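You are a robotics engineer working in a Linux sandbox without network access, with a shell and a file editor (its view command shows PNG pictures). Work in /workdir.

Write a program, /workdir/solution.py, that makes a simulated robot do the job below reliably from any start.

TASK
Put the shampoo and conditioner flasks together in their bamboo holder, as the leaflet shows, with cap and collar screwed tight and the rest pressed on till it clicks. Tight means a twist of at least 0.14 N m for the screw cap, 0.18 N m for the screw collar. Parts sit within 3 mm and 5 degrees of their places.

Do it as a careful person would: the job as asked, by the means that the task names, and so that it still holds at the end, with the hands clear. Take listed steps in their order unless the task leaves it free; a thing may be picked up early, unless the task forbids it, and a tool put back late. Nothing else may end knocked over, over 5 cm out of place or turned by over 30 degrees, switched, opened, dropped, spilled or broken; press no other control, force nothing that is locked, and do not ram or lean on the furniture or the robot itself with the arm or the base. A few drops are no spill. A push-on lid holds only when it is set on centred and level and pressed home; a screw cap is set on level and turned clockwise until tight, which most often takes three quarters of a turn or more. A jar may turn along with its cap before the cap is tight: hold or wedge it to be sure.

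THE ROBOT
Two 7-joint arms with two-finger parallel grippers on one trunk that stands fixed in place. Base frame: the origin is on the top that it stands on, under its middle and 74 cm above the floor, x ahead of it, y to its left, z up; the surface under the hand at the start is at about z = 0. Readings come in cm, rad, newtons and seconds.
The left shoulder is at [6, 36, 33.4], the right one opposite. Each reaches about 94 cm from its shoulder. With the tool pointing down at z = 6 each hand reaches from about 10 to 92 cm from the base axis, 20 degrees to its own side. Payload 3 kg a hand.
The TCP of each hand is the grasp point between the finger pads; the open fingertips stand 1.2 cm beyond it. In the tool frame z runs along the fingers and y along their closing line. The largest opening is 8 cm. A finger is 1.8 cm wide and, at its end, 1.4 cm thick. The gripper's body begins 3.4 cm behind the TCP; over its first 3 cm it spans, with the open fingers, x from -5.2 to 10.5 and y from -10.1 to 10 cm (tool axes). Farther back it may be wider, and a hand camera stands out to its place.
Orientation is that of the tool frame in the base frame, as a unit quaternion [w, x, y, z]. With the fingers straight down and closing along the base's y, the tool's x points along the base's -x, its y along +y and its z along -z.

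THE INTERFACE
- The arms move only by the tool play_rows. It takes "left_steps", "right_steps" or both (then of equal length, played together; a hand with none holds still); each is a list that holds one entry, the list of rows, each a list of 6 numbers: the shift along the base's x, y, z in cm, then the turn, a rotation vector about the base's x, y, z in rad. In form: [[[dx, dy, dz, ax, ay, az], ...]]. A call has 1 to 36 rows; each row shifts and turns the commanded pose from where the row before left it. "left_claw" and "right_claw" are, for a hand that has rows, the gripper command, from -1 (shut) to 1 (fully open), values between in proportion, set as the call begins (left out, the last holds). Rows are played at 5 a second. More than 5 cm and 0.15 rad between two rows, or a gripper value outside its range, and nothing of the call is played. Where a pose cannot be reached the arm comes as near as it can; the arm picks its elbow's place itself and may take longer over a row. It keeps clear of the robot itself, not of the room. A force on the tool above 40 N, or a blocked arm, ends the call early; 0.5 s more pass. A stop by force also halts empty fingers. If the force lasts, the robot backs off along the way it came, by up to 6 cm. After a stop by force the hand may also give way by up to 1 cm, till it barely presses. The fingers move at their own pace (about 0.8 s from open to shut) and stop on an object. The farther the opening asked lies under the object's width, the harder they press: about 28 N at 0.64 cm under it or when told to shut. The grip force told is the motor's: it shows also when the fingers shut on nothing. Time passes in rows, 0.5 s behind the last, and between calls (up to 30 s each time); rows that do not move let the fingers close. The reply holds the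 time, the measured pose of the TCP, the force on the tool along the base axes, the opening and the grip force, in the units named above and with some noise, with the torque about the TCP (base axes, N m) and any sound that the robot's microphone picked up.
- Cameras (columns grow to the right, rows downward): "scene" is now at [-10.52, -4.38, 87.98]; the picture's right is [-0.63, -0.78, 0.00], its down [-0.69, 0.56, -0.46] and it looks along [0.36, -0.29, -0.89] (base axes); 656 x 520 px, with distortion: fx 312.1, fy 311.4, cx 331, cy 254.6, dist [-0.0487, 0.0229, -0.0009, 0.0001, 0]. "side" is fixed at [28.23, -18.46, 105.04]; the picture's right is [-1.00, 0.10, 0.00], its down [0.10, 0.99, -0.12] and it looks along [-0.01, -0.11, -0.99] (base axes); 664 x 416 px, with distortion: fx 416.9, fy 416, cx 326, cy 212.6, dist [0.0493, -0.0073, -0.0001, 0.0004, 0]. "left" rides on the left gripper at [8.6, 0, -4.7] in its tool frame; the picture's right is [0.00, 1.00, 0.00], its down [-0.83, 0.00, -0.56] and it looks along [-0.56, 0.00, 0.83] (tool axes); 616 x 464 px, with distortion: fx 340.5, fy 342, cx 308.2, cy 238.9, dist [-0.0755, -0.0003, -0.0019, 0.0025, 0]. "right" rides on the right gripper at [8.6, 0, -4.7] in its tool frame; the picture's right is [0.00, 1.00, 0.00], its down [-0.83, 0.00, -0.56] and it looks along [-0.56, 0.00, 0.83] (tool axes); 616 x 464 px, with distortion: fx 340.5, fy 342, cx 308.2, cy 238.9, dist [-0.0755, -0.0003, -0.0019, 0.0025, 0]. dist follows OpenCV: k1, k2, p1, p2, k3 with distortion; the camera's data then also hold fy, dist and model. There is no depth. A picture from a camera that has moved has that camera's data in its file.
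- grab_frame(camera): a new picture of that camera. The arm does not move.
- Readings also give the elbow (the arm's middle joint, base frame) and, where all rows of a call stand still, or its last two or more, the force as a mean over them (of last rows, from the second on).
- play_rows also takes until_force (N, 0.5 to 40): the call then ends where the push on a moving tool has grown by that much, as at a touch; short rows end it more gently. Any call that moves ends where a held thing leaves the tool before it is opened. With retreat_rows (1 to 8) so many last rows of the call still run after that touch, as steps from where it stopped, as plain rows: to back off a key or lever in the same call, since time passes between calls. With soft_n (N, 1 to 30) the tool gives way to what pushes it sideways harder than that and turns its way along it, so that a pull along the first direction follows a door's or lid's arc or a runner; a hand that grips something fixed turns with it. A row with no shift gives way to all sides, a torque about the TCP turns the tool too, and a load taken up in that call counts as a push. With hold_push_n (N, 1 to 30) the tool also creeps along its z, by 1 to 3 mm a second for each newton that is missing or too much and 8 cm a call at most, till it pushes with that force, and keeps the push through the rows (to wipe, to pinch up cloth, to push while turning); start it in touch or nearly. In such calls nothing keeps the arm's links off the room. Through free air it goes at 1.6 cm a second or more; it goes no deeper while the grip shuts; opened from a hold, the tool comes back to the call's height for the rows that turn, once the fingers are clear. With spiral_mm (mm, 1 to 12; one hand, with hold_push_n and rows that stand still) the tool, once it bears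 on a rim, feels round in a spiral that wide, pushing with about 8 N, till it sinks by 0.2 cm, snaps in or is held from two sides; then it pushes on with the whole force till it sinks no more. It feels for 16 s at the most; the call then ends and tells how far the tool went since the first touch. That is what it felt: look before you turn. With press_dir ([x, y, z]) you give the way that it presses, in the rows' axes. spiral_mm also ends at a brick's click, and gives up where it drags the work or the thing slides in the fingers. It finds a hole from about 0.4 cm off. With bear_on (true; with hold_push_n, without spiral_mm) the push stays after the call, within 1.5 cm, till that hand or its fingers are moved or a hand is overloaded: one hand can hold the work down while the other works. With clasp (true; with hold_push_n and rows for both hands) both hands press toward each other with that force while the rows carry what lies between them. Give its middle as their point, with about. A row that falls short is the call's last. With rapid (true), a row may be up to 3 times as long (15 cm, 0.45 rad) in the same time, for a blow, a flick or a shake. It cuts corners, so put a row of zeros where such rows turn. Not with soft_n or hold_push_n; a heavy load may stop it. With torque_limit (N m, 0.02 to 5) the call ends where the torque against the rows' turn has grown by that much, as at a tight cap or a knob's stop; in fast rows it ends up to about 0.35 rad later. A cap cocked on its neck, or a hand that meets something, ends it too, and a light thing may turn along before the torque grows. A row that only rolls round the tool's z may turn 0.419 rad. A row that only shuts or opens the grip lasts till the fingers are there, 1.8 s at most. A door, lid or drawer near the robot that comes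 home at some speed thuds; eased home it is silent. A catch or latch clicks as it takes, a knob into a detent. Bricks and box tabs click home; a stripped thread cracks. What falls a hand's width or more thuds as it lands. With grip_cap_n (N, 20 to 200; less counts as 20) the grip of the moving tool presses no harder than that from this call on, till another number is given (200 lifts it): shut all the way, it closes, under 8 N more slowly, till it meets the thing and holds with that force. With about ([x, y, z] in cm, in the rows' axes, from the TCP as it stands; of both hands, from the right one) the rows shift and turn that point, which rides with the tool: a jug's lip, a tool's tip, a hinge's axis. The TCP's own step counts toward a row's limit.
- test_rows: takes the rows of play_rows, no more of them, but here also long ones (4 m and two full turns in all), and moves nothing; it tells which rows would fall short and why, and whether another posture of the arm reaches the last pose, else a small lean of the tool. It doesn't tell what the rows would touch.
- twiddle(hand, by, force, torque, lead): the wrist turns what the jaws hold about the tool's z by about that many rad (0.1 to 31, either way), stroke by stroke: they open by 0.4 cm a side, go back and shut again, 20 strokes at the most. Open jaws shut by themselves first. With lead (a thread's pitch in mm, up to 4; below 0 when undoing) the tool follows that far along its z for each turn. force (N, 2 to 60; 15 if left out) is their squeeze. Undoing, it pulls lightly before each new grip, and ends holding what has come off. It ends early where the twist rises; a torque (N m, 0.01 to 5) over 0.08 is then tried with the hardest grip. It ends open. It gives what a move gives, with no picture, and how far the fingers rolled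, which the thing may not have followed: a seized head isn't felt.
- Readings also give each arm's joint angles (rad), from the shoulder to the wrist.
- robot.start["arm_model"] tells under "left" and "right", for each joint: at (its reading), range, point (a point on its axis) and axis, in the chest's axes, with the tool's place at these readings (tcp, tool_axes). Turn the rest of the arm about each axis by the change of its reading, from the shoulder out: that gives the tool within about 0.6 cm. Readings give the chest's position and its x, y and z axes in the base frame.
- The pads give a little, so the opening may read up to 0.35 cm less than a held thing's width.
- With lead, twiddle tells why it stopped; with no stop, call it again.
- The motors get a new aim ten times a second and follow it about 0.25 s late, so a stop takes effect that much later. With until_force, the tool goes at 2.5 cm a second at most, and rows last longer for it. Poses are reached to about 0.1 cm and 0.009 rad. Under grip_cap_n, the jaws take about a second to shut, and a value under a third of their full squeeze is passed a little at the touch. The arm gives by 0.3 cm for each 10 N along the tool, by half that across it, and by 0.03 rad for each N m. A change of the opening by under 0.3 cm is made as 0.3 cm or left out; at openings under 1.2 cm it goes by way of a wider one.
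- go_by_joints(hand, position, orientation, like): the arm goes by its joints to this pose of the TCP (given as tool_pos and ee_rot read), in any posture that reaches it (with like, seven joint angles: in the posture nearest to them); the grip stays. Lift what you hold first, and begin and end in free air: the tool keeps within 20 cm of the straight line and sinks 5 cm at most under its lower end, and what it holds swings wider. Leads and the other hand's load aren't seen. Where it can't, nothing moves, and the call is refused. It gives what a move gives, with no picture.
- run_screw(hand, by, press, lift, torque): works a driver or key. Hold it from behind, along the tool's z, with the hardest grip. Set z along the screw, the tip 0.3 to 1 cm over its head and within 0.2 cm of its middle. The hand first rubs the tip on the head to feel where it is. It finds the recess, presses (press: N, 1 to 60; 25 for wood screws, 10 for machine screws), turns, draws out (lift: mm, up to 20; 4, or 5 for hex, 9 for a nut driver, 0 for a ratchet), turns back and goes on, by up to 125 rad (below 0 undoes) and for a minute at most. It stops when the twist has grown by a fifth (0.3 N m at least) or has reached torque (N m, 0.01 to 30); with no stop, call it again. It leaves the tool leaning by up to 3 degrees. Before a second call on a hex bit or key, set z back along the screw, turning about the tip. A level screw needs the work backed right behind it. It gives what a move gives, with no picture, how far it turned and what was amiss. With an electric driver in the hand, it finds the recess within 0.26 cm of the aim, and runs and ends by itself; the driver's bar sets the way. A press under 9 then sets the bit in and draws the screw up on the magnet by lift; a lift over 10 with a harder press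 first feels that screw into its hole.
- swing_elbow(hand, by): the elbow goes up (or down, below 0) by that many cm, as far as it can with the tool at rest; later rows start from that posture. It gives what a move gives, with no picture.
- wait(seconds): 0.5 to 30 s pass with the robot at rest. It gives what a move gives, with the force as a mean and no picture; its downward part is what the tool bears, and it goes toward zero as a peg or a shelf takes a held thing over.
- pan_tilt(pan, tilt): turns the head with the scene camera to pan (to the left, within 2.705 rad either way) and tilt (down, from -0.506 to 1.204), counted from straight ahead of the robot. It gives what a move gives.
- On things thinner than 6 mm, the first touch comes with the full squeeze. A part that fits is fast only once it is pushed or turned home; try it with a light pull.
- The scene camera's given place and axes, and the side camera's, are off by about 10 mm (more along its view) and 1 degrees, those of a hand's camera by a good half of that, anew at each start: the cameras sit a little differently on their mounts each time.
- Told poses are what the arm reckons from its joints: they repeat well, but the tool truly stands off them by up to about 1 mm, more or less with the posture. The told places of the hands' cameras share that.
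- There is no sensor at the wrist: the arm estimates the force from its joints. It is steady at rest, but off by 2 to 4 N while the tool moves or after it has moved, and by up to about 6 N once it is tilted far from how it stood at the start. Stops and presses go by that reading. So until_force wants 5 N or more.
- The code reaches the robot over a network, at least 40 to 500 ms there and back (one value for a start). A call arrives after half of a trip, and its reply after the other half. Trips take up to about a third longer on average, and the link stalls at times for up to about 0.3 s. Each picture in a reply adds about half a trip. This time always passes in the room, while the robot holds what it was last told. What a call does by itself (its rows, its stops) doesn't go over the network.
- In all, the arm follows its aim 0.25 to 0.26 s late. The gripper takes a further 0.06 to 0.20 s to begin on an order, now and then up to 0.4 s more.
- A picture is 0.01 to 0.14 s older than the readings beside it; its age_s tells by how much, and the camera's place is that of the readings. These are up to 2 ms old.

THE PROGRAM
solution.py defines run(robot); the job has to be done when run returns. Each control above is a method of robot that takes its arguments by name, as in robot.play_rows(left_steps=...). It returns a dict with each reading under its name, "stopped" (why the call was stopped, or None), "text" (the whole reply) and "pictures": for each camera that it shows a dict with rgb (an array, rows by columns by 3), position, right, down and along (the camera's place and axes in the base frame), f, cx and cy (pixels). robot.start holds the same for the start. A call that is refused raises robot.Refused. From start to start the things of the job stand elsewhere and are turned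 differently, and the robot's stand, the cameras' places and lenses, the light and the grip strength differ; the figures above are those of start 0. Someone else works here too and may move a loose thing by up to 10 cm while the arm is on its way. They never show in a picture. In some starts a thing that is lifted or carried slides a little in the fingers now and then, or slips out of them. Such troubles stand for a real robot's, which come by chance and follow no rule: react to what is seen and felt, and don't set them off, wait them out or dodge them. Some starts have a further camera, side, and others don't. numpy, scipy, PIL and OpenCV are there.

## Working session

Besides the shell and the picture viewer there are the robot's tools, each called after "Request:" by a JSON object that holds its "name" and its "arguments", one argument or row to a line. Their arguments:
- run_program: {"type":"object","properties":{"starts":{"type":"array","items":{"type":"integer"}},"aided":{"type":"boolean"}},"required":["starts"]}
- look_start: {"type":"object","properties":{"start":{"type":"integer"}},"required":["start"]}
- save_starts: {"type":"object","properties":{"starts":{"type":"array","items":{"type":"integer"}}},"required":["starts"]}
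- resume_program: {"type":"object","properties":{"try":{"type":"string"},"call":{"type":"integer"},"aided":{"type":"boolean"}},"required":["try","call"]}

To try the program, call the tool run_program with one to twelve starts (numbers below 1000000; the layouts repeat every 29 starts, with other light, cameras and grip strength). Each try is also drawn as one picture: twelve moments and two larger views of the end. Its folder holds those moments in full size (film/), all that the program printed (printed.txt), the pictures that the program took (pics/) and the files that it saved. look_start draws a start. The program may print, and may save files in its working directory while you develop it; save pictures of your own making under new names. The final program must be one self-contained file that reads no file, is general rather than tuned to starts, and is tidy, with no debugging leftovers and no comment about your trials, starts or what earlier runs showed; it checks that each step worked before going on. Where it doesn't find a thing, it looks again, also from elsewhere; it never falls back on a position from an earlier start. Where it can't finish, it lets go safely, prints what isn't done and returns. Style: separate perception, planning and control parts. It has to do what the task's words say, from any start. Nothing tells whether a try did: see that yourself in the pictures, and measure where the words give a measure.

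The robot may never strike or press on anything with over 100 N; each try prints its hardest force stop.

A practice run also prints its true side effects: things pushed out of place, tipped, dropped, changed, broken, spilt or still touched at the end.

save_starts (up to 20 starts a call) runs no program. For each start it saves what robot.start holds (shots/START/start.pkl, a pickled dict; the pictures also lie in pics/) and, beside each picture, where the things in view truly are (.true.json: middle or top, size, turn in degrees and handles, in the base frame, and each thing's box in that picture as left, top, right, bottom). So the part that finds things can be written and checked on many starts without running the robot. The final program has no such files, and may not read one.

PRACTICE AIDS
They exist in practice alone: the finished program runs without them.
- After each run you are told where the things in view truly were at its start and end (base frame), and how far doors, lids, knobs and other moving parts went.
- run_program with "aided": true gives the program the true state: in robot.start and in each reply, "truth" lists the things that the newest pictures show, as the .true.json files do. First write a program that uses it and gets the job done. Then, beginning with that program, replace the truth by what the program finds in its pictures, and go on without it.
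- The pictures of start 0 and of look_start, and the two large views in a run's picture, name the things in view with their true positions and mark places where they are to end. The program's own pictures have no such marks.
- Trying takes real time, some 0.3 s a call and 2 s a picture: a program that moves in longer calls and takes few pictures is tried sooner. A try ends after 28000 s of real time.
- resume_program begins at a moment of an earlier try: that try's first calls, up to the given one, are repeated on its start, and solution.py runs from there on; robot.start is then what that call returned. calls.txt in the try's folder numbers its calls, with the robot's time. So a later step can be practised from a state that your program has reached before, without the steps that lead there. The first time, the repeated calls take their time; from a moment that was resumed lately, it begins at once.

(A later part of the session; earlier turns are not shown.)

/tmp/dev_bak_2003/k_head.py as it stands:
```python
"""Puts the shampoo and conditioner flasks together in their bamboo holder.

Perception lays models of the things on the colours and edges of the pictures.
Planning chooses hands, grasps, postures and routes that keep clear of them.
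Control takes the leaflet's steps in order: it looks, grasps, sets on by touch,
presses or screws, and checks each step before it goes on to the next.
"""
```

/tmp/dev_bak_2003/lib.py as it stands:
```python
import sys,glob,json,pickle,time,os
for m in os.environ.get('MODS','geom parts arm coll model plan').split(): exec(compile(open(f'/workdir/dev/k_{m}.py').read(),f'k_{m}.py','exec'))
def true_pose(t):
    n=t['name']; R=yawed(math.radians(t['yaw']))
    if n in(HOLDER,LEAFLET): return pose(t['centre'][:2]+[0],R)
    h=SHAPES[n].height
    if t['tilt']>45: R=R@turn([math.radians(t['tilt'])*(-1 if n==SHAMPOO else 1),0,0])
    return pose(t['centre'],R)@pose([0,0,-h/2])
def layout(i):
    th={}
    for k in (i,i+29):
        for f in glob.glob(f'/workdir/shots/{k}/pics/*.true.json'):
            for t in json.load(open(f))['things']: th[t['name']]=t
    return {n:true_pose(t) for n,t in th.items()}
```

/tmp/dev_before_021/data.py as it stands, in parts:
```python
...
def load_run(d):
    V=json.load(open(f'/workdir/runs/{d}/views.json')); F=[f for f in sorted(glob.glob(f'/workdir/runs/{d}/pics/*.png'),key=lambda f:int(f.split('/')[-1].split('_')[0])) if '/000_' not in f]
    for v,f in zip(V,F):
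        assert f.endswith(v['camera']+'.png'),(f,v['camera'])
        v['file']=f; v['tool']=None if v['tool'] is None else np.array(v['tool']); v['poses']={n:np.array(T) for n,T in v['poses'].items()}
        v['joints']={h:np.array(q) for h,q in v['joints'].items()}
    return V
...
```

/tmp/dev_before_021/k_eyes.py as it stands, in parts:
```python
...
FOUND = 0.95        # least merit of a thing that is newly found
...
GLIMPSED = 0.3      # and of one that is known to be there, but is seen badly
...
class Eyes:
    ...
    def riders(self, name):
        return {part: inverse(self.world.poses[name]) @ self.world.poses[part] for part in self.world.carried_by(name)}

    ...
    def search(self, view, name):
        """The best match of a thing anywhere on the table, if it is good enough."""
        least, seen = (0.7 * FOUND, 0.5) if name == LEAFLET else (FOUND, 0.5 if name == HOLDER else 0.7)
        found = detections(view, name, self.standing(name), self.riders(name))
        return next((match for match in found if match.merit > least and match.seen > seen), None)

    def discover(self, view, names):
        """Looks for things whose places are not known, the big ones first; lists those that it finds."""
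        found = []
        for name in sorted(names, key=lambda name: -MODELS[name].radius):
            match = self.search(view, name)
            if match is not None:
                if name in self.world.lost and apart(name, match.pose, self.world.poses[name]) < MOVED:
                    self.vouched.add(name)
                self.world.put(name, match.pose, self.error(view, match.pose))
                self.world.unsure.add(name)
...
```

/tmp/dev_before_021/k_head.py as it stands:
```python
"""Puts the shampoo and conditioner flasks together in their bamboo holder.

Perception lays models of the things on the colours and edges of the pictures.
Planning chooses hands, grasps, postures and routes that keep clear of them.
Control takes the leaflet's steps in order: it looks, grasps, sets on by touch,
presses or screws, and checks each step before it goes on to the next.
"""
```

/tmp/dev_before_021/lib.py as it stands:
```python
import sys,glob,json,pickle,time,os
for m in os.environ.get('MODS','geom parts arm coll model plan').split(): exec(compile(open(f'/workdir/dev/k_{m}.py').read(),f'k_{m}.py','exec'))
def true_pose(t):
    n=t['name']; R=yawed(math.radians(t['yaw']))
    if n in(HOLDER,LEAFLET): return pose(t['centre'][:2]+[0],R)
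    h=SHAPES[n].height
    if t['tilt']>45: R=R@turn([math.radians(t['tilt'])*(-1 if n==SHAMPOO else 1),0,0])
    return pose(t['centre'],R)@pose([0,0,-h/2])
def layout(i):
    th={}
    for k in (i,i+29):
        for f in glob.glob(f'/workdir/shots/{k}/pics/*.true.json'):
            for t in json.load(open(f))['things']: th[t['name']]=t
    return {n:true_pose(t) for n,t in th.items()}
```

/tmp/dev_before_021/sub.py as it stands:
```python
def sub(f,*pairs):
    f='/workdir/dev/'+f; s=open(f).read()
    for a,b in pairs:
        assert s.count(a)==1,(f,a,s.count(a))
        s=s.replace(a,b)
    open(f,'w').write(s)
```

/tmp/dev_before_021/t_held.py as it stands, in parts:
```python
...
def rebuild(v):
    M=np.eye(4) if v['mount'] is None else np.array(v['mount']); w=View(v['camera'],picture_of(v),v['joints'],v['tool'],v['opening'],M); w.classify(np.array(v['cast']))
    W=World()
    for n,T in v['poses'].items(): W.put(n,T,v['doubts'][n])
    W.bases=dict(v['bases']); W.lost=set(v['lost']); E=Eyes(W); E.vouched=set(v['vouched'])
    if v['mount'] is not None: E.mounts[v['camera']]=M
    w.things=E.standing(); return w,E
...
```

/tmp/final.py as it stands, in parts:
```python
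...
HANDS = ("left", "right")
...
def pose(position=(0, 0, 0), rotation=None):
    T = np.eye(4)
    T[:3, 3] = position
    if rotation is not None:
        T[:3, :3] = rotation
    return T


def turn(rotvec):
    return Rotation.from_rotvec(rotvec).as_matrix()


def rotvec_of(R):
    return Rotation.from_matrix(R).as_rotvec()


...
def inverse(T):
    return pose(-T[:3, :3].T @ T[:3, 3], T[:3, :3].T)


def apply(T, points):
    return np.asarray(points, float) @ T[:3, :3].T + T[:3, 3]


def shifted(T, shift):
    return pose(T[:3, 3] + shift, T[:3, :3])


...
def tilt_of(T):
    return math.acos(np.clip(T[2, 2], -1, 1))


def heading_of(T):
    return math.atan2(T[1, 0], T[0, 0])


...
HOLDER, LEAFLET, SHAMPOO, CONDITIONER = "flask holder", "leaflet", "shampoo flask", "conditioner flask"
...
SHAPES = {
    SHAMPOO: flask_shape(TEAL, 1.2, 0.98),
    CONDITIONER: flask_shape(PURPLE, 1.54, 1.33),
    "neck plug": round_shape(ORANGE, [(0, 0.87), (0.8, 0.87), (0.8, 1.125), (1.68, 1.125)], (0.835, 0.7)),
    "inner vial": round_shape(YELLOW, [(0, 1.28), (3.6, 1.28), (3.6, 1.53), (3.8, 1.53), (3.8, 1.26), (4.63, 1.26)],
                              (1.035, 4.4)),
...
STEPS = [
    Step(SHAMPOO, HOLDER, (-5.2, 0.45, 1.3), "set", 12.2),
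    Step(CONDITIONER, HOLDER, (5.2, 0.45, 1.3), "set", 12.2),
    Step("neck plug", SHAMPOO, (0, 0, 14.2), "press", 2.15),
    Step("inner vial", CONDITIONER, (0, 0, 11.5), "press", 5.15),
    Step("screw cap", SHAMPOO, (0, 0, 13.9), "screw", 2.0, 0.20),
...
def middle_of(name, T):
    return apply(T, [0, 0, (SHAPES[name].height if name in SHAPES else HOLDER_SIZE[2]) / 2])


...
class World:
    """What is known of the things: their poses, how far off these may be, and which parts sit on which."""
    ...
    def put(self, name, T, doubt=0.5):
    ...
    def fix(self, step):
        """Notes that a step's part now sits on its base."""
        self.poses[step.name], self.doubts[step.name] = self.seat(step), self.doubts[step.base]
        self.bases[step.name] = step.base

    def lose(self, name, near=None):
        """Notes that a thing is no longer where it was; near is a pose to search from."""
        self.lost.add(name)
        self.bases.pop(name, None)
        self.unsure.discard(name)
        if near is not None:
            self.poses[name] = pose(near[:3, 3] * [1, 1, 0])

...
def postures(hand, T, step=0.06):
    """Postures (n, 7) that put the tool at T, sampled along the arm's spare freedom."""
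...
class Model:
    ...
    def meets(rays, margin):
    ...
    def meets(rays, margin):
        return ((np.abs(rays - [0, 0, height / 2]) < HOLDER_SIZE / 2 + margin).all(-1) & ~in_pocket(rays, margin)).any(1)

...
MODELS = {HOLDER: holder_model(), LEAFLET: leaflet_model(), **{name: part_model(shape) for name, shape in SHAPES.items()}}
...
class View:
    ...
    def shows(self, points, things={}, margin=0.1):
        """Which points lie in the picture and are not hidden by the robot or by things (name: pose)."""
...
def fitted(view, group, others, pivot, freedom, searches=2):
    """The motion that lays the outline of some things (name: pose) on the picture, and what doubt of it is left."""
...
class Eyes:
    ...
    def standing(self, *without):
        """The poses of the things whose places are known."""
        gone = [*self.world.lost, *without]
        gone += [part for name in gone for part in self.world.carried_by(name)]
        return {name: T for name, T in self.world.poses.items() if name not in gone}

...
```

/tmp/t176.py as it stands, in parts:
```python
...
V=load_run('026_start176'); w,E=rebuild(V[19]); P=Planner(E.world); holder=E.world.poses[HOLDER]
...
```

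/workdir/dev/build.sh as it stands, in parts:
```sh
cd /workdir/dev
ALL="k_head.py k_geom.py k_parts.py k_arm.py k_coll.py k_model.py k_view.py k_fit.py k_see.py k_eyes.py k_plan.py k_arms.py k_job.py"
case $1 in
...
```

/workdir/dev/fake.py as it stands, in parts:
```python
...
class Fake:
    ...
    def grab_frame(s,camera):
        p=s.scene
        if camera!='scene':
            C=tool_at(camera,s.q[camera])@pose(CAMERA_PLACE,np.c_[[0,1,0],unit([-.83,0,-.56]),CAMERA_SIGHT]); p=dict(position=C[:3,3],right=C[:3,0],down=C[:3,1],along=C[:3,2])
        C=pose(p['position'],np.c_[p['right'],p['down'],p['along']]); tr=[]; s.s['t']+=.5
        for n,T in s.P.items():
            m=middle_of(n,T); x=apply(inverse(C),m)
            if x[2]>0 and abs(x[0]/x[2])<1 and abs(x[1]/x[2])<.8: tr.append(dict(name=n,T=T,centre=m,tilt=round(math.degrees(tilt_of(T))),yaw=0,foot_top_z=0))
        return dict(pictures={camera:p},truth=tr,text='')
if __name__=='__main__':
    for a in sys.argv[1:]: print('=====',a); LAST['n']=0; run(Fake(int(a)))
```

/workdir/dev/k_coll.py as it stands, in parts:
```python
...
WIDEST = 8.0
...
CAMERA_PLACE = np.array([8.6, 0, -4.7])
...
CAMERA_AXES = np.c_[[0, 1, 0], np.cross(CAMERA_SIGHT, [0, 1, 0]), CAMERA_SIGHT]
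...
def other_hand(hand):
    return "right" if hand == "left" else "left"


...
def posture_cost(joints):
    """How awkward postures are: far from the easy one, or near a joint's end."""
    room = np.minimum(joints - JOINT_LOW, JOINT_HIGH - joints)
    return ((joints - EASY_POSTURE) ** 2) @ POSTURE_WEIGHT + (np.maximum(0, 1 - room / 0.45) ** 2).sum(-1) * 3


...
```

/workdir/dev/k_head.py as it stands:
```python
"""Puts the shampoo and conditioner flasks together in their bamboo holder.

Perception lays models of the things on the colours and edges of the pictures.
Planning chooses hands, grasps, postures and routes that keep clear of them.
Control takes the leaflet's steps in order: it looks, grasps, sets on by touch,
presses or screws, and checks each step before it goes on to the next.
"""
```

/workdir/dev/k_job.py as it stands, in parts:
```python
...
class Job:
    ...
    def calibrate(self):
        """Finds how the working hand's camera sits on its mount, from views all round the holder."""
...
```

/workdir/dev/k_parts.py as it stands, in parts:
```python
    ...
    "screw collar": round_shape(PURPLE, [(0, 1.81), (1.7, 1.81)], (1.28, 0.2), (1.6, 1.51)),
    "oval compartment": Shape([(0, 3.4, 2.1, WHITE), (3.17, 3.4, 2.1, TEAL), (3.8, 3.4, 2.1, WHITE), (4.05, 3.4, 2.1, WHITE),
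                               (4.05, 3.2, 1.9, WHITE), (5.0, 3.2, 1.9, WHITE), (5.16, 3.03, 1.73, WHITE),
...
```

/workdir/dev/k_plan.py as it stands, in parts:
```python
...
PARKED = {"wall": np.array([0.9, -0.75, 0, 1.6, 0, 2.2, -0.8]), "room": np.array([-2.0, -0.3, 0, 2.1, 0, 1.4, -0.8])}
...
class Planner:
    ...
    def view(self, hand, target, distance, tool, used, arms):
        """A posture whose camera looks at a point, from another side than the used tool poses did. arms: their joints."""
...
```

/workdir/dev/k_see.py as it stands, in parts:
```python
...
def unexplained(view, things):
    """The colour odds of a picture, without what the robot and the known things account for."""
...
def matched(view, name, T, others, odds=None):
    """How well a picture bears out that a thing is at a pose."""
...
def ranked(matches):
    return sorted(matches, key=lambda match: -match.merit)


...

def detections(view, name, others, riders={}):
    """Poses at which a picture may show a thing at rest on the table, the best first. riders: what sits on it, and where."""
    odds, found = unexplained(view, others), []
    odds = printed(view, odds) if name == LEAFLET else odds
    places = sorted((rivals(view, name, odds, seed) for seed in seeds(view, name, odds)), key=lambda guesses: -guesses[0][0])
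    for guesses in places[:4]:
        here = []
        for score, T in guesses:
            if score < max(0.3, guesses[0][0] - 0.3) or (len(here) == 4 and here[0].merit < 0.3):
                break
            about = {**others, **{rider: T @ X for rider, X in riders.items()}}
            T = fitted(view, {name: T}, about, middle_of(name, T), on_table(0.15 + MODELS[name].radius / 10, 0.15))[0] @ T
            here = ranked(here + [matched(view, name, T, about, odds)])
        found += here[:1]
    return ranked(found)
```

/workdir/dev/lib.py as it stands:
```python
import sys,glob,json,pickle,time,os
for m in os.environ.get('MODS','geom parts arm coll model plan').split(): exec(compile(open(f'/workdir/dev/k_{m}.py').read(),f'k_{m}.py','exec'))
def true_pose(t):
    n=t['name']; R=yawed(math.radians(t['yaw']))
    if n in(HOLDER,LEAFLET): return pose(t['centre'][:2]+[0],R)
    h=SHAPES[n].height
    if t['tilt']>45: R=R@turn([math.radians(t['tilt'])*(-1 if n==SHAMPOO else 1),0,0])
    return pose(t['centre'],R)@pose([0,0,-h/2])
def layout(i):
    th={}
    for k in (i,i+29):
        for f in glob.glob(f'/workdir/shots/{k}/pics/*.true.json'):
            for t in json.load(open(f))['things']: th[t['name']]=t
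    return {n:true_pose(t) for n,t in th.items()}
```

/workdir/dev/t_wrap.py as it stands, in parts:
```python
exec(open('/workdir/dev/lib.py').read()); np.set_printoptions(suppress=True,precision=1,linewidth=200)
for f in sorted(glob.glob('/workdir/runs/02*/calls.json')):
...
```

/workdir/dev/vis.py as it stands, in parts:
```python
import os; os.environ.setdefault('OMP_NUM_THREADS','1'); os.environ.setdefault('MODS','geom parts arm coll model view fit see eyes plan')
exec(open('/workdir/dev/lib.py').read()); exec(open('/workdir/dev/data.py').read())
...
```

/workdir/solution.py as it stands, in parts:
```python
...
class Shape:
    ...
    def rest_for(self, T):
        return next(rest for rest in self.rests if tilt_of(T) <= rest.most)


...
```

```bash
cd /workdir && sed -n 1,134p dev/k_coll.py; sed -n 255,285p dev/k_plan.py
```

```text
# --------------------------------------------------------------------------
# Planning: free space. The robot is a set of spheres, things are rounded boxes.
# --------------------------------------------------------------------------

ARM_SPHERES = np.array([   # link, x, y, z, radius
    (1, 0, 0, -18, 5.9), (1, 0, 0, -14, 5.9), (1, 0, -1, -9.5, 6), (1, 0, -3, -4, 6.3),
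    (1, 0, -7.5, 0, 6), (2, 0, 0, 2, 6), (2, 0, 0, 7.5, 6), (2, 0, -6, 3, 6), (2, 0, -12, 0, 6), (2, 0, -17, 0, 6),
    (3, 0, 0, -10, 6), (3, 0, 0, -6, 5), (3, 8, 6, 0, 5.5), (3, 8, 2, 0, 5.5),
    (4, 0, 0, 2, 5.5), (4, 0, 0, 6, 5.5), (4, -8, 6, 0, 5.5), (4, -8, 9.5, 0, 6),
    (5, 0, 0, -22, 6), (5, 0, 5, -18, 5), (5, 0, 8, -14, 3.3), (5, 0, 9, -9, 3.5), (5, 0, 9.5, -5, 3.7),
    (5, 0, 7.5, 0, 5.8), (5, 0, 4.5, 0, 5.5), (6, 0, 0, 0, 5), (6, 8.5, -1, 0, 5), (6, 8, 3.5, 0, 5.2),
    (7, 0, 0, 7, 4.8), (7, 3, 3, 8, 3), (7, 5, 5, 8.5, 2.6)], float)
SPHERE_LINK = ARM_SPHERES[:, 0].astype(int)
TRUNK = SPHERE_LINK <= 2
FOREARM = SPHERE_LINK >= 5
FINGER_REACH = 1.2      # fingertips beyond the TCP
FINGER_WIDTH = 1.8
PALM_DEPTH = 3.4        # gripper body behind the TCP
WIDEST = 8.0
FINGER_SPHERES = 16
CAMERA_PLACE = np.array([8.6, 0, -4.7])
CAMERA_SIGHT = unit([-0.562, 0, 0.827])
CAMERA_AXES = np.c_[[0, 1, 0], np.cross(CAMERA_SIGHT, [0, 1, 0]), CAMERA_SIGHT]


def spheres_in(low, high, radius):
    """Spheres (n, 4) that fill a box."""
    axes = []
    for a, b in zip(low, high):
        count = math.ceil((b - a - 2 * radius) / (1.3 * radius) - 1e-6) + 1
        axes.append(np.linspace(a + radius, b - radius, count) if count > 1 else [(a + b) / 2])
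    centres = np.stack(np.meshgrid(*axes, indexing="ij"), -1).reshape(-1, 3)
    return np.c_[centres, np.full(len(centres), radius)]


HAND_SPHERES = np.vstack([
    spheres_in((-2.1, -10.3, -6.0), (2.1, 10.3, -PALM_DEPTH), 1.3),
    spheres_in((-3.1, -10.4, -11.0), (3.1, 10.4, -4.8), 3.1),
    spheres_in((-5.4, -2.1, -7.9), (-3.0, 2.1, -3.6), 1.2),
    [(9.2, 0, -5.6, 1.9), (6.6, 0, -7.2, 1.3), (4.4, 0, -8.6, 1.3)]])


def tool_spheres(opening, load=None):
    """Spheres of the gripper, and of what it carries, in the tool frame."""
    half = opening / 2
    fingers = [(x, side * (half + y), z, r) for side in (-1, 1) for x in (-0.3, 0.3)
               for y, z, r in ((0.7, 0.5, 0.7), (0.8, -0.5, 0.8), (1.4, -1.6, 0.8), (1.8, -2.8, 0.9))]
    return np.vstack([fingers, HAND_SPHERES] + ([] if load is None else [load]))


def placed_spheres(frames, spheres):
    return spheres[:, :3] @ frames[..., :3, :3].swapaxes(-1, -2) + frames[..., None, :3, 3]


def arm_spheres(frames):
    local = np.c_[ARM_SPHERES[:, 1:4], np.ones(len(ARM_SPHERES))]
    return np.einsum("nsij,sj->nsi", frames[:, SPHERE_LINK, :3, :], local)


class Solid:
    """A box whose edges along its z are rounded."""

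    def __init__(self, T, half, corner=0.0):
        self.T, self.corner = T, corner
        self.half = np.array(half, float) - [corner, corner, 0]

    def distance(self, points):
        d = np.abs((points - self.T[:3, 3]) @ self.T[:3, :3]) - self.half
        x, y, z = d[..., 0], d[..., 1], d[..., 2]
        flat = np.hypot(np.maximum(x, 0), np.maximum(y, 0)) + np.minimum(np.maximum(x, y), 0) - self.corner
        return np.hypot(np.maximum(flat, 0), np.maximum(z, 0)) + np.minimum(np.maximum(flat, z), 0)


CAMERA_MAST = [Solid(pose([0, 0, 4]), (5, 5, 4.5), 5), Solid(pose([-1.7, 0, 9.85]), (8.7, 2.8, 1), 0.6),
               Solid(pose([-7, 0, 46], turn([0, -0.16, 0])), (3, 2.7, 37), 1),
               Solid(pose([-10, 0, 86]), (11, 11, 9), 11)]
ARM_FEET = [Solid(pose([x, y, half[2]]), half, corner) for y in (-36, 36) for x, half, corner in (
    (6, (9.85, 9.85, 8), 9.85), (-0.8, (8.7, 9.6, 0.9), 2), (-0.8, (8, 9, 5.5), 3))]


class Space:
    """What one hand has to keep clear of: the table, things, the mast and the other arm."""

    def __init__(self, hand, solids, other_joints=None):
        self.hand, self.solids, self.other = hand, solids + CAMERA_MAST + ARM_FEET, None
        if other_joints is not None:
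            frames = link_frames(other_hand(hand), other_joints)
            tool = np.array([(0, y, -6, 6.0) for y in (-6, 0, 6)] + [(7, 0, -5, 4.5), (0, 0, 0, 6)])
            self.other = np.vstack([np.c_[arm_spheres(frames)[0], ARM_SPHERES[:, 4]],
                                    np.c_[placed_spheres(frames[0, 8], tool), tool[:, 3]]])

    @staticmethod
    def gap(centres, radii, solids, fingers=0):
        """Clearance of sets of spheres; the first few, the fingers, may come close to the table."""
        heights = centres[..., 2] - radii
        heights[..., :fingers] += np.where(heights[..., :fingers] > 0.2, 2.0, 0.0)
        gap = heights.min(-1)
        low, high = centres.reshape(-1, 3).min(0), centres.reshape(-1, 3).max(0)
        for solid in solids:
            if solid.distance((low + high) / 2) < np.linalg.norm(high - low) / 2 + radii.max() + 5:
                gap = np.minimum(gap, (solid.distance(centres) - radii).min(-1))
        return gap

    def tool_gap(self, poses, tool):
        """Clearance of the tool alone at each pose."""
        return self.gap(placed_spheres(poses, tool), tool[:, 3], self.solids, FINGER_SPHERES)

    def arm_gap(self, joints):
        """Clearance of the arm's links in each posture, less a margin for their coarse model."""
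        frames = link_frames(self.hand, joints)
        centres, radii = arm_spheres(frames), ARM_SPHERES[:, 4]
        gap = self.gap(centres[:, ~TRUNK], radii[~TRUNK], self.solids) - 0.7
        tool = np.array([(0, y, -7, 3.5) for y in (-7, -3.5, 0, 3.5, 7)] + [(9.2, 0, -5.6, 1.9), (0, 0, -1, 3)])
        outer = np.concatenate([centres[:, FOREARM], placed_spheres(frames[:, 8], tool)], 1)
        outer_radii = np.r_[radii[FOREARM], tool[:, 3]]
        apart = np.linalg.norm(outer[:, :, None] - centres[:, None, TRUNK], axis=-1)
        gap = np.minimum(gap, (apart - outer_radii[:, None] - radii[TRUNK]).min((1, 2)) - 1.0)
        if self.other is not None:
            moving = np.concatenate([centres[:, ~TRUNK], outer[:, -len(tool):]], 1)
            apart = np.linalg.norm(moving[:, :, None] - self.other[:, :3], axis=-1)
            moving_radii = np.r_[radii[~TRUNK], tool[:, 3]]
            gap = np.minimum(gap, (apart - moving_radii[:, None] - self.other[:, 3]).min((1, 2)) - 1.3)
        return gap

    def full_gap(self, joints, tool):
        return np.minimum(self.arm_gap(joints), self.tool_gap(link_frames(self.hand, joints)[:, 8], tool))


def other_hand(hand):
    return "right" if hand == "left" else "left"


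    def direct(self, step, T, active, places):
        """The best way to bring a part from pose T straight to its seat. places keeps what is worked out."""
        best = None
        for hand in sorted(HANDS, key=lambda hand: hand != active):
            for index, grasp in enumerate(fitting_grasps(step)):
                cost = grasp.cost + (0 if hand == active else 1.2)
                bound = np.inf if best is None else best.cost
                if cost >= bound or places.get((hand, index), True) is None:
                    continue
                pick = self.pick(hand, step.name, grasp, T, bound - cost)
                if pick is None:
                    continue
                if (hand, index) not in places:
                    places[hand, index] = self.place(hand, step, grasp)
                if places[hand, index] is not None and cost + pick.cost + places[hand, index].cost < bound:
                    best = Transfer(cost + pick.cost + places[hand, index].cost, step.name, hand, grasp, pick, None)
        return best

    def on_table(self, points):
        """Whether points lie among places where things have been seen to stand."""
        anchors = [*map(foot_of, HANDS), *apply(self.world.poses[LEAFLET], [(-21, -9, 0), (21, -9, 0)])]
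        hull = cv2.convexHull(np.array([anchor[:2] for anchor in anchors] + self.world.table_marks, np.float32))
        return np.array([cv2.pointPolygonTest(hull, (float(x), float(y)), False) > 0 for x, y in points[:, :2]])

    def free_spots(self, name):
        """Bare places on the table that are easy for both hands, the best first."""
        points = np.array([(x, y, 4.0) for x in range(10, 70, 2) for y in range(-60, 61, 2)])
        points = points[self.on_table(points)]
        solids = self.solids([name]) + CAMERA_MAST + ARM_FEET
        room = np.min([solid.distance(points - lower * UP) for solid in solids for lower in (0, 3)], 0)
        room -= max(SHAPES[name].length, SHAPES[name].height) / 2
```

```bash
cd /workdir && cat > dev/t_prop.py <<'E'
import os; os.environ['MODS']='geom parts arm coll model view fit see eyes plan'
exec(open('/workdir/dev/k_head.py').read()); exec(open('/workdir/dev/lib.py').read())
from PIL import Image
np.set_printoptions(suppress=True,precision=2,linewidth=200)
d='/workdir/runs/027_start178/pics/'
def load(tag,E):
    p=json.load(open(d+tag+'.json')); p['rgb']=np.array(Image.open(d+tag+'.png').convert('RGB')); cam=tag[4:]
    R=turn(rotvec_of(np.c_[p['right'],p['down'],p['along']]))@CAMERA_AXES.T; T=pose(p['position']-R@CAMERA_PLACE,R)
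    q=postures(cam,T); q=q[posture_cost(q).argmin()]
    return E.view(cam,p,{cam:q,other_hand(cam):PARKED['wall' if cam=='left' else 'room']},T,WIDEST)
W=World(); E=Eyes(W); P=layout(4)
for n,T in P.items(): W.put(n,T,.5)
tags=sorted(f.split('/')[-1][:-5] for f in glob.glob(d+'*.json'))
if not os.path.exists('/tmp/m178.pkl'):
    for cam in HANDS:
        vs=[load(t,E) for t in [t for t in tags if t[4:]==cam and t[:3]!='000'][(0 if cam=='left' else 0):][:7]]
        vs=[v for v in vs if v.shows(middle_of(HOLDER,P[HOLDER])[None])[0]][:5]; print(cam,len(vs),E.calibrate(vs))
    pickle.dump((E.mounts,W.poses),open('/tmp/m178.pkl','wb'))
E.mounts,W.poses=pickle.load(open('/tmp/m178.pkl','rb'))
for s in STEPS[:7]: W.fix(s)
N='oval compartment'; W.lose(N)
if __name__=='__main__':
    print('leaflet',W.poses[LEAFLET][:3,3],P[LEAFLET][:3,3])
    for t in [t for t in tags if int(t[:3])>350 and t[4:] in HANDS]:
        v=load(t,E); t0=time.process_time(); f=detections(v,N,E.standing(N))
        print(t,'shows',v.shows(np.array([[46.2,12,4.]]),E.standing(N))[0],[(middle_of(N,m.pose),round(math.degrees(tilt_of(m.pose))),round(m.merit,2),round(m.seen,2),round(m.fill,2)) for m in f[:1]],round(time.process_time()-t0,1))
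E
OMP_NUM_THREADS=1 python3 dev/t_prop.py 2>&1 | sed 's/np.float64//g; s/array//g' | cut -c1-170
```

```text
left 5 True
right 5 True
leaflet [59.4  6.2  0. ] [59.4  6.2  0. ]
359_right shows True [(([46.1 , 12.31,  2.1 ]), 90, (0.73), (1.0), (0.9))] 1.2
362_right shows True [(([46.2 , 12.47,  2.1 ]), 90, (0.94), (1.0), (0.94))] 1.0
366_right shows True [(([45.82, 12.36,  2.1 ]), 90, (0.76), (1.0), (0.9))] 0.7
369_right shows True [(([46.11, 12.48,  2.1 ]), 90, (0.86), (0.52), (0.88))] 0.9
371_right shows False [(([30.  , 76.15,  2.1 ]), 90, (-0.03), (0.32), (0.69))] 0.5
378_left shows False [(([45.85, 12.07,  2.1 ]), 90, (0.41), (0.3), (0.33))] 0.6
380_left shows False [(([46.64, 11.74,  2.71]), 0, (0.22), (0.38), (0.41))] 0.4
382_left shows False [(([46.68, 11.75,  2.71]), 0, (0.22), (0.38), (0.42))] 0.3
388_right shows True [(([45.82, 12.25,  2.1 ]), 90, (0.5), (0.98), (0.31))] 1.2
394_right shows False [(([-16.74,  29.73,   2.71]), 0, (0.82), (0.07), (0.88))] 0.3
401_left shows False [(([46.42, 11.44,  2.1 ]), 90, (0.59), (0.2), (0.83))] 1.8
403_left shows False [(([46.6 , 12.94,  2.1 ]), 90, (0.53), (0.42), (0.86))] 1.1
409_right shows True [(([45.54, 12.17,  2.1 ]), 90, (0.85), (0.99), (0.82))] 1.6
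413_right shows False [(([ 41.33, -15.35,   2.71]), 180, (-0.93), (1.0), (0.31))] 0.2
422_left shows True [(([46.05, 12.29,  2.1 ]), 90, (0.57), (0.95), (0.34))] 1.2
425_left shows False [(([23.01, 70.2 ,  2.71]), 0, (-0.35), (1.0), (0.55))] 0.3
428_left shows False [(([-14.25, -30.77,   2.71]), 0, (0.72), (0.24), (0.86))] 1.1
436_right shows False [(([45.25, 45.06,  2.71]), 0, (-0.24), (1.0), (0.66))] 1.0
442_left shows False [(([49.7 , 62.62,  2.1 ]), 90, (0.59), (0.55), (0.8))] 1.0
446_left shows True [(([67.67, 33.05,  2.1 ]), 90, (0.7), (0.57), (0.93))] 1.1
453_left shows False [(([42.1 , 12.05,  2.1 ]), 90, (0.67), (0.62), (0.91))] 1.5
463_right shows False [(([45.74, 11.34,  2.1 ]), 90, 0, 0, 0)] 0.9
470_left shows True [(([46.87, 12.8 ,  2.1 ]), 90, (0.73), (1.0), (0.83))] 0.7
473_left shows False [(([46.96, 11.29,  2.1 ]), 90, (0.6), (0.18), (0.73))] 1.3
```

```bash
cd /workdir && cat > /tmp/p1.py <<'E'
__name__='x'
exec(open('/workdir/dev/t_prop.py').read())
def propped(view, name, T, others, n=2, tilt=0.2):
    for _ in range(n):
        T = fitted(view, {name: T}, others, middle_of(name, T), np.diag([0.4, 0.4, 0.2, tilt, tilt, 0.15]))[0] @ T
        sight = middle_of(name, T) - view.eye
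        T = shifted(T, -sight * apply(T, SHAPES[name].hull)[:, 2].min() / sight[2])
    return T
for t in '359_right 362_right 366_right 369_right 388_right 409_right 422_left 446_left 453_left 470_left'.split():
    v=load(t,E); others=E.standing(N); f=[m for m in detections(v,N,others) if np.linalg.norm(middle_of(N,m.pose)-[46,12,2])<6]; odds=unexplained(v,others)
    if not f: print(t,'none'); continue
    out=[]
    for n in (1,2,3):
        T=propped(v,N,f[0].pose,others,n); m=matched(v,N,T,others,odds)
        gap=next((g for g in (-.3,0,.3,.6,1,2) if any(MODELS[o].meets(apply(inverse(X)@T,SHAPES[N].hull)[:,None],g).any() for o,X in others.items())),9)
        out.append(f"{middle_of(N,T)} tilt {math.degrees(tilt_of(T)):.0f} roll {math.degrees(math.asin(T[2,0])):.0f} yaw {math.degrees(heading_of(T))%180:.0f} m {m.merit:.2f} gap {gap}")
    print(t,round(f[0].merit,2),' | '.join(out))
E
OMP_NUM_THREADS=1 python3 /tmp/p1.py; cat dev/t_flipall.py | head -50
```

```text
359_right 0.72 [46.07 11.91  2.4 ] tilt 103 roll -6 yaw 30 m 1.92 gap 0.6 | [46.07 11.91  2.4 ] tilt 103 roll -5 yaw 30 m 1.91 gap 0.6 | [46.07 11.9   2.4 ] tilt 103 roll -5 yaw 30 m 1.91 gap 0.6
362_right 0.94 [46.07 11.98  2.38] tilt 102 roll -5 yaw 29 m 2.16 gap 0.6 | [46.08 11.98  2.38] tilt 102 roll -5 yaw 29 m 2.17 gap 0.6 | [46.08 11.98  2.38] tilt 102 roll -5 yaw 29 m 2.17 gap 0.6
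366_right 0.76 [46.13 12.02  2.37] tilt 103 roll -3 yaw 30 m 1.74 gap 0.6 | [46.14 12.01  2.38] tilt 103 roll -3 yaw 30 m 1.74 gap 0.6 | [46.14 12.01  2.39] tilt 103 roll -3 yaw 30 m 1.74 gap 0.6
369_right 0.86 [46.12 12.02  2.4 ] tilt 102 roll -7 yaw 30 m 1.32 gap 0.6 | [46.1  12.01  2.42] tilt 102 roll -8 yaw 30 m 1.30 gap 0.6 | [46.1  12.02  2.42] tilt 102 roll -8 yaw 30 m 1.32 gap 0.6
388_right 0.5 [46.07 11.95  2.45] tilt 105 roll -5 yaw 30 m 1.24 gap 0.6 | [46.09 11.96  2.48] tilt 105 roll -6 yaw 31 m 1.21 gap 0.6 | [46.09 11.96  2.49] tilt 105 roll -6 yaw 31 m 1.20 gap 0.6
409_right 0.85 [46.05 12.    2.37] tilt 103 roll -3 yaw 29 m 1.96 gap 0.6 | [46.05 12.    2.38] tilt 103 roll -4 yaw 29 m 1.97 gap 0.6 | [46.05 12.    2.38] tilt 103 roll -4 yaw 29 m 1.97 gap 0.6
422_left 0.57 [46.26 12.01  2.4 ] tilt 103 roll -4 yaw 30 m 1.68 gap 0.6 | [46.26 12.01  2.41] tilt 103 roll -5 yaw 30 m 1.69 gap 0.6 | [46.26 12.01  2.41] tilt 103 roll -5 yaw 30 m 1.70 gap 0.6
446_left 0.65 [46.27 11.99  2.38] tilt 103 roll -3 yaw 29 m 1.63 gap 0.3 | [46.27 11.99  2.39] tilt 103 roll -4 yaw 30 m 1.60 gap 0.6 | [46.27 11.99  2.39] tilt 103 roll -4 yaw 30 m 1.59 gap 0.6
453_left 0.67 [41.76 11.64  2.53] tilt 80 roll 1 yaw 110 m 0.59 gap 9 | [41.79 11.72  2.55] tilt 80 roll 3 yaw 110 m 0.64 gap 9 | [41.78 11.75  2.54] tilt 81 roll 4 yaw 110 m 0.57 gap 9
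470_left 0.83 [46.17 12.07  2.37] tilt 102 roll -5 yaw 30 m 1.85 gap 0.6 | [46.17 12.07  2.37] tilt 102 roll -5 yaw 30 m 1.86 gap 0.6 | [46.17 12.07  2.37] tilt 102 roll -5 yaw 30 m 1.86 gap 0.6
exec(open("/workdir/dev/t_rest.py").read().rsplit("if __name__",1)[0])
import multiprocessing as mp
def one(run):
    try: V=load_run(run)
    except Exception as e: return []
    out=[]
    for i,v in enumerate(V[:-1]):
        for a in v['asked']:
            if a[0]=='review' and a[2] and a[1] in SHAPES and 'mount' in v and v['mount'] is not None and 'vouched' in v:
                n=a[1]; T=V[i+1]['poses'][n]
                if abs(T[2,2])<.99 or n in (SHAMPOO,CONDITIONER) or n in V[i+1]['lost']: continue
                w,E=rebuild(v); f=on_table(.5,.15)
                up,dn=(T,turned_round(n,T)) if T[2,2]>0 else (turned_round(n,T),T)
                out.append((run,i,n,int(T[2,2]<0),v['truth'].get(n,{}).get('tilt'),round(E.tracked(w,n,up,f).merit,2),round(E.tracked(w,n,dn,f).merit,2)))
    return out
if __name__=='__main__':
    runs=[r.split('/')[-2] for r in sorted(glob.glob('/workdir/runs/0*/views.json')) if int(r.split('/')[-2][:3])>=17]
    with mp.Pool(int(os.environ.get('J',4))) as p: R=sum(p.map(one,runs,1),[])
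    json.dump(R,open(sys.argv[1],'w')); print(len(runs),len(R))
```

```bash
cd /workdir && cat dev/t_rest.py | head -30; echo ----; cat dev/x_rig.py; echo ----; cat dev/t_replay.py | head -40; nproc; ls runs/*/views.json | wc -l
```

```text
exec(open('/workdir/dev/t_held.py').read().split("if __name__")[0])
def raw(w,name,T,size=300,text=''):
    p=w.project(apply(T,SHAPES[name].hull)); lo=np.clip(p.min(0)-15,0,None).astype(int); hi=np.minimum(p.max(0)+15,w.image.shape[1::-1]).astype(int)
    im=(255*(w.image[lo[1]:hi[1],lo[0]:hi[0],::-1]/255)**.7).astype(np.uint8); k=size/max(im.shape[:2]); im=cv2.resize(im,None,fx=k,fy=k,interpolation=cv2.INTER_CUBIC)
    out=np.zeros((size,size,3),np.uint8); out[:im.shape[0],:im.shape[1]]=im[:size,:size]; cv2.putText(out,text,(4,14),0,.45,(0,255,255),1); return out
if __name__=='__main__':
    ims=[]
    for a in sys.argv[1:]:
        run,i,n=a.split(':'); v=load_run(run)[int(i)]; w,E=rebuild(v); n=next(k for k in SHAPES if n in k)
        F=detections(w,n,E.standing(n)); best={}
        for m in F: best.setdefault(round(tilt_of(m.pose),1),m)
        print(a,'true tilt',v['truth'][n]['tilt'],[(k,*np.round([m.merit,m.fill,m.seen],2).tolist()) for k,m in best.items()])
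        ims.append(raw(w,n,F[0].pose if F else v['poses'][n],text=a[4:]+f" true {v['truth'][n]['tilt']}"))
        for k in (0.0,3.1): ims.append(crop(w,n,best[k].pose,{n:best[k].pose},300,f'{k} {best[k].merit:.2f}') if k in best else np.zeros((300,300,3),np.uint8))
    mont(ims,'/tmp/m.png',6,1)
----

def brief(r,h):
    extra=[l for l in r['text'].split('\n') if not l.startswith(('left','right','chest','head ','head,','t:','stopped in'))]
    return f"t={r['t']} p={r[h+'_tool_pos']} F={r[h+'_ft_force']} M={r[h+'_torque']} open={r[h+'_opening']} g={r[h+'_grip_force']} stop={(r['stopped'] or '')[:75]} {extra}"
class Rig:
    def __init__(s,robot): s.r=robot; s.last=robot.start; s.truth={}; s.note(robot.start)
    def note(s,r):
        t=r.get('truth') or []
        for a in (t['things'] if isinstance(t,dict) else t): s.truth[a['name']]=a
    def q(s,h): return np.array(s.last[h+'_joint angles'],float)
    def T(s,h):
        q=s.last[h+'_ee_rot']; return pose(s.last[h+'_tool_pos'],Rotation.from_quat([q[1],q[2],q[3],q[0]]).as_matrix())
    def call(s,name,**k):
        r=getattr(s.r,name)(**k); s.note(r)
        if 'left_tool_pos' in r: s.last=r
        return r
    def line(s,h,T,step=3.,rstep=.13,still=0,**k):
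        g=pose_gap(s.T(h),T); n=max(1,math.ceil(max(np.linalg.norm(g[:3])/step,np.linalg.norm(g[3:])/rstep)))
        rows=[(g/n).tolist()]*n+[[0.]*6]*still
        for i in range(0,len(rows),36):
            r=s.call('play_rows',**{h+'_steps':[rows[i:i+36]]},**k)
            if r['stopped']: break
        return r
    def still(s,h,n=2,**k): return s.call('play_rows',**{h+'_steps':[[[0.]*6]*n]},**k)
    def claw(s,h,w,n=1,**k): return s.still(h,n,**{h+'_claw':w/4-1},**k)
    def go(s,h,q):
        T=tool_at(h,q); x,y,z,w=Rotation.from_matrix(T[:3,:3]).as_quat()
        return s.call('go_by_joints',hand=h,position=T[:3,3].tolist(),orientation=[float(v) for v in (w,x,y,z)],like=[float(v) for v in q])
    def go_split(s,h,q,depth=0):
        a=s.q(h)
        try: return s.go(h,q)
        except s.r.Refused as e:
            P=link_frames(h,np.linspace(a,q,9))[:,8,:3,3]
            print('REFUSED',e,a.round(2),q.round(2),P.round(0).tolist())
            if depth>2: raise
            s.go_split(h,(a+q)/2,depth+1); return s.go_split(h,q,depth+1)
    def solids(s,skip=()):
        out=[]
        for n,t in s.truth.items():
            if n in skip: continue
            size=np.array(t['size'])/2; c=0
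            if n=='leaflet':
                B=pose(t['centre'][:2]+[0],yawed(math.radians(t['yaw'])))
                out.append(Solid(B@pose([0,-9.65,0],turn([-0.47,0,0]))@pose([0,6,14.85]),(21,6,14.85))); continue
            if t['tilt']>45: size=np.array([size[0],size[2],2.1])
            elif n not in('leaflet','flask holder'): c=size[1]*.9
            out.append(Solid(pose(t['centre'],yawed(math.radians(t['yaw']))),size,c))
        return out
    def space(s,h,skip=()): return Space(h,s.solids(skip),s.q(other_hand(h)))
    def travel(s,h,q,tool,skip=()):
        route=plan_route(s.space(h,skip),s.q(h),q,tool)
        if route is None: raise RuntimeError('no route')
        for w in route: r=s.go_split(h,w)
        return r
    def show(s,*names):
        for n in names:
            t=s.truth[n]; print('   TRUTH',n,t['centre'],t['yaw'],t['tilt'],t['foot_top_z'])
    def choose(s,h,poses,tool,skip,back=8):
        sp=s.space(h,skip); best=None; why=[]
        for T in poses:
            gap=sp.tool_gap(np.array([backed(T,d) for d in np.linspace(0,back,5)]),tool,2).min()
            if gap<0.3: why.append(round(gap,1)); continue
            for c,q in best_postures(sp,T):
                w=follow(h,q,backed(T,back))
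                if w is None or sp.arm_gap(w).min()<0.3: continue
                c+=max(0,2-gap)
                if best is None or c<best[0]: best=(c,T,w[-1])
        if best is None: print(why)
        return best[1:]
----
"""the looking-about part of aided runs, with the real eyes"""
exec(open('/workdir/dev/vis.py').read())
class J: held=None
LAST={'job':J,'n':0}; VIEWS=[]; exec(open('/workdir/dev/x_watch.py').read())
for d in RUNS[int(sys.argv[1])::2]:
    print('=====',d); W=World(); J.eyes=E=Eyes(W); V=load_run(d); made={}; VIEWS.clear(); t=time.time()
    for v in V:
        if v['held']: break
        LAST['reply']={'truth':list(v['truth'].values())}
        w=made[v['call']]=E.view(v['camera'],picture_of(v),v['joints'],v['tool'],v['opening'])
        for kind,a in v['asked']:
            if kind=='discover': E.discover(w,[n for n in a if n in W.missing()])
            if kind=='review' and HOLDER in W.poses: E.review(w,a if a in W.poses else None)
            if kind=='calibrate' and HOLDER in W.poses: E.calibrate([made[c] for c in a])
    print('missing',W.missing(),'unsure',list(W.unsure),'leaflet doubt',round(W.doubts[LEAFLET],1),'cpu',round(time.time()-t),'views',len(VIEWS))
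2
85
```

```bash
cd /workdir/dev && cp -r /workdir/dev /tmp/dev_backup_027 && cp ../solution.py /tmp/solution_027.py && python3 - <<'E'
from sub import sub
sub('k_see.py',
('''def detections(view, name, others, riders={}):
    """Poses at which a picture may show a thing at rest on the table, the best first. riders: what sits on it, and where."""
''','''def propped(view, name, T, others):
    """The pose near T that fits a part which leans on something, with only its lowest point on the table."""
    for _ in range(2):
        T = fitted(view, {name: T}, others, middle_of(name, T), np.diag([0.4, 0.4, 0.2, 0.2, 0.2, 0.15]))[0] @ T
        sight = middle_of(name, T) - view.eye
        T = shifted(T, -sight * apply(T, SHAPES[name].hull)[:, 2].min() / sight[2])
    return T


def detections(view, name, others, riders={}):
    """Poses at which a picture may show a thing at rest on the table, the best first. riders: what sits on it, and where."""
'''))
sub('k_eyes.py',
('''        found = detections(view, name, self.standing(name), self.riders(name))
        return next((match for match in found if match.merit > least and match.seen > seen), None)
''','''        found = detections(view, name, self.standing(name), self.riders(name))
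        if name in self.world.lost & set(SHAPES) and view.camera in self.mounts:
            found = ranked(found + self.leaning(view, name, found))
        return next((match for match in found if match.merit > least and match.seen > seen), None)

    def leaning(self, view, name, matches):
        """Better matches for a part that has fallen and come to lean on something."""
        others = self.standing(name)
        poses = [propped(view, name, match.pose, others) for match in matches[:2] if match.merit > GLIMPSED]
        found = [matched(view, name, T, others) for T in poses if abs(T[2] - SHAPES[name].rest_for(T).pose[2]).max() > 0.07]
        return [match._replace(merit=match.merit - 0.4) for match in found]
'''))
E
cat t_held.py | head -30; cat vis.py | head -40
```

```text
exec(open('/workdir/dev/vis.py').read())
def rebuild(v):
    M=np.eye(4) if v['mount'] is None else np.array(v['mount']); w=View(v['camera'],picture_of(v),v['joints'],v['tool'],v['opening'],M); w.classify(np.array(v['cast']))
    W=World()
    for n,T in v['poses'].items(): W.put(n,T,v['doubts'][n])
    W.bases=dict(v['bases']); W.lost=set(v['lost']); E=Eyes(W); E.vouched=set(v['vouched'])
    if v['mount'] is not None: E.mounts[v['camera']]=M
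    w.things=E.standing(); return w,E
def crop(w,name,T,poses,size=420,text=''):
    p=w.project(apply(T,SHAPES[name].hull))[0] if isinstance(w.project(apply(T,SHAPES[name].hull)),tuple) else w.project(apply(T,SHAPES[name].hull))
    p=p[np.isfinite(p).all(1)]; lo=np.clip(p.min(0)-25,0,None).astype(int); hi=np.minimum(p.max(0)+25,w.image.shape[1::-1]).astype(int)
    im=overlay(w,poses,3,box=(*lo,*hi)); k=size/max(im.shape[:2]); im=cv2.resize(im,None,fx=k,fy=k,interpolation=cv2.INTER_AREA)
    out=np.zeros((size,size,3),np.uint8); out[:im.shape[0],:im.shape[1]]=im[:size,:size]; cv2.putText(out,text,(4,14),0,.45,(0,255,255),1); return out
if __name__=='__main__':
    ims=[]
    for a in sys.argv[1:]:
        run,i=a.split(':'); v=load_run(run)[int(i)]; w,E=rebuild(v); n=v['held']; T0=E.world.poses[n]; T=E.locate_held(w,n)
        ims+=[crop(w,n,T0,{n:T0},text=a+' prior'),crop(w,n,T0,{n:T if T is not None else T0},text='fit')]
    mont(ims,'/tmp/m.png',4 if len(ims)>2 else 2,1)
import os; os.environ.setdefault('OMP_NUM_THREADS','1'); os.environ.setdefault('MODS','geom parts arm coll model view fit see eyes plan')
exec(open('/workdir/dev/lib.py').read()); exec(open('/workdir/dev/data.py').read())
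sys.path.insert(0,'/workdir/dev'); from mont import mont
np.set_printoptions(suppress=True,linewidth=170,precision=3)
TINT=np.array([(255,255,255),(255,255,0),(255,0,255),(0,140,255),(0,255,255),(120,220,220),(0,60,120),(128,128,128),(0,255,0)])
def overlay(view,poses,s=1,gamma=.7,sides=False,box=None,text=''):
    im=(255*(view.image[...,::-1]/255)**gamma).astype(np.uint8); im=cv2.resize(im,None,fx=s,fy=s,interpolation=cv2.INTER_CUBIC)
    b=cv2.resize(view.fingers,None,fx=s,fy=s,interpolation=cv2.INTER_NEAREST); im[cv2.Canny(b*255,1,1)>0]=(0,0,255)
    for n,T in poses.items():
        o=view.outline({n:T},poses)
        for p,nn,l,c in zip(o.pixels,o.normals,o.lengths,o.colours):
            t=np.array([nn[1],-nn[0]])*l*.25; P=lambda q:tuple((((q+.5)*s-.5)*16).astype(int).tolist())
            cv2.line(im,P(p-t),P(p+t),(0,255,0),1,cv2.LINE_AA,4)
            if sides:
                for k,sg in((0,-2),(1,2)):
                    if c[k]>=0: cv2.circle(im,P(p+sg*nn),12,TINT[c[k]].tolist(),-1,8,4)
    if box is not None: im=im[box[1]*s:box[3]*s,box[0]*s:box[2]*s].copy()
    cv2.putText(im,text,(4,16),0,.5,(0,255,255),1)
    return im
CASTS={}
def make_view(v,M=np.eye(4)):
    w=View(v['camera'],picture_of(v),v['joints'],v['tool'],v['opening'],M); c=w.cast(); L=CASTS.setdefault((v['file'].split('/')[-3],v['camera']),[])
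    if c is not None: L.append(c)
    w.classify(np.median(L,0) if L else np.zeros(3)); return w
def classmap(w): return np.clip(w.odds[...,:7]@np.array([(255,255,255),(255,255,0),(255,0,255),(0,100,255),(0,255,255),(0,160,0),(60,20,20)]),0,255).astype(np.uint8)
def shot(n,cam='scene'):
    s=pickle.load(open(f'/workdir/shots/{n}/start.pkl','rb')); w=View(cam,s['pictures'][cam],{h:np.array(s[h+'_joint angles']) for h in HANDS},None,None); c=w.cast(); w.classify(c); return w
def truth_poses(v):
    """poses by the truth; None where the axis is unknown"""
    P={}
    for n,t in v['truth'].items():
        if n not in MODELS: continue
        if n==v['held']: T=v['poses'][n]; P[n]=shifted(T,np.array(t['centre'])-middle_of(n,T))
        elif n in SHAPES and t['tilt']>8 and (SHAPES[n].round or abs(t['tilt']-90)>5): continue
        else:
            P[n]=true_pose(t)
            if t['tilt']<3 and P[n][2,3]<.2: P[n][2,3]=0
    return P
```

```bash
cd /workdir/dev && cp /tmp/dev_backup_027/k_eyes.py . && python3 - <<'E'
from sub import sub
sub('k_see.py',
('''def detections(view, name, others, riders={}):
    """Poses at which a picture may show a thing at rest on the table, the best first. riders: what sits on it, and where."""
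''','''def detections(view, name, others, riders={}, fallen=False):
    """Poses at which a picture may show a thing at rest on the table, the best first.
    riders: what sits on it, and where. One that has fallen may also lean on something."""
'''),
('''        found += here[:1]
''','''        found += here[:1]
        if fallen and here and here[0].merit > 0.3:
            match = matched(view, name, propped(view, name, here[0].pose, others), others, odds)
            found.append(match._replace(merit=match.merit - 0.4))
'''))
sub('k_eyes.py',
('''        found = detections(view, name, self.standing(name), self.riders(name))
''','''        fallen = name in self.world.lost and name in SHAPES and view.camera in self.mounts
        found = detections(view, name, self.standing(name), self.riders(name), fallen)
'''))
E
cat > t_propall.py <<'E'
exec(open("/workdir/dev/t_held.py").read().rsplit("if __name__",1)[0])
import multiprocessing as mp
def one(run):
    try: V=load_run(run)
    except Exception as e: return []
    out=[]; rg=np.random.default_rng(len(V))
    for i,v in enumerate(V[:-1]):
        if v.get('mount') is None or 'vouched' not in v: continue
        lost=[n for n in v['lost'] if n in SHAPES and n!=v['held']]
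        loose=[n for n in v['poses'] if n in SHAPES and n not in v['bases'] and n!=v['held'] and n not in v['lost']]
        names=lost+([loose[rg.integers(len(loose))]] if loose and rg.random()<.25 else [])
        if not names: continue
        w,E=rebuild(v)
        for n in names:
            ok=lambda F:next((m for m in F if m.merit>FOUND and m.seen>.7),None)
            F=detections(w,n,E.standing(n),{},True); b=ok(F)
            flat=lambda m:abs(m.pose[2,3]-SHAPES[n].rest_for(m.pose).pose[2,3])<1e-6 and abs(tilt_of(m.pose)-SHAPES[n].rest_for(m.pose).tilt)<1e-4
            a=ok([m for m in F if flat(m)]); D=lambda m:m and (middle_of(n,m.pose).round(1).tolist(),round(math.degrees(tilt_of(m.pose))),round(float(m.merit),2))
            ref=next((u['poses'][n] for u in V[i+1:] if n not in u['lost']),None) if n in lost else v['poses'][n]
            out.append((run,i,n,n in lost,D(a),D(b),None if ref is None else (middle_of(n,ref).round(1).tolist(),round(math.degrees(tilt_of(ref))))))
    return out
if __name__=='__main__':
    runs=[r.split('/')[-2] for r in sorted(glob.glob('/workdir/runs/0*/views.json')) if int(r.split('/')[-2][:3])>=19]
    with mp.Pool(2) as p: R=sum(p.map(one,runs,1),[])
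    json.dump(R,open('/tmp/propall.json','w')); print(len(runs),len(R),'found',sum(r[5] is not None for r in R),'lost',sum(r[3] for r in R))
    for r in R:
        if r[4]!=r[5]: print(r)
E
cd /workdir && time python3 dev/t_propall.py 2>&1 | cut -c1-230
```

```text
59 1110 found 430 lost 105
('019_start133', 13, 'shampoo flask', False, None, ([29.5, 0.1, 7.5], 0, 1.08), ([29.6, 0.1, 7.5], 0))
('023_start181', 65, 'oval compartment', False, ([33.9, -10.2, 2.1], 90, 2.23), ([34.0, -10.2, 2.1], 90, 2.26), ([34.0, -10.1, 2.1], 90))
('023_start183', 69, 'oval compartment', False, ([17.9, -6.0, 2.1], 90, 2.32), ([18.0, -6.0, 2.1], 90, 2.35), ([18.0, -6.0, 2.1], 90))
('026_start239', 58, 'oval compartment', False, ([30.0, -8.1, 2.1], 90, 2.48), ([30.1, -8.1, 2.1], 90, 2.56), ([30.0, -8.1, 2.1], 90))
real	4m50.629s
user	9m26.803s
sys	0m2.017s
```

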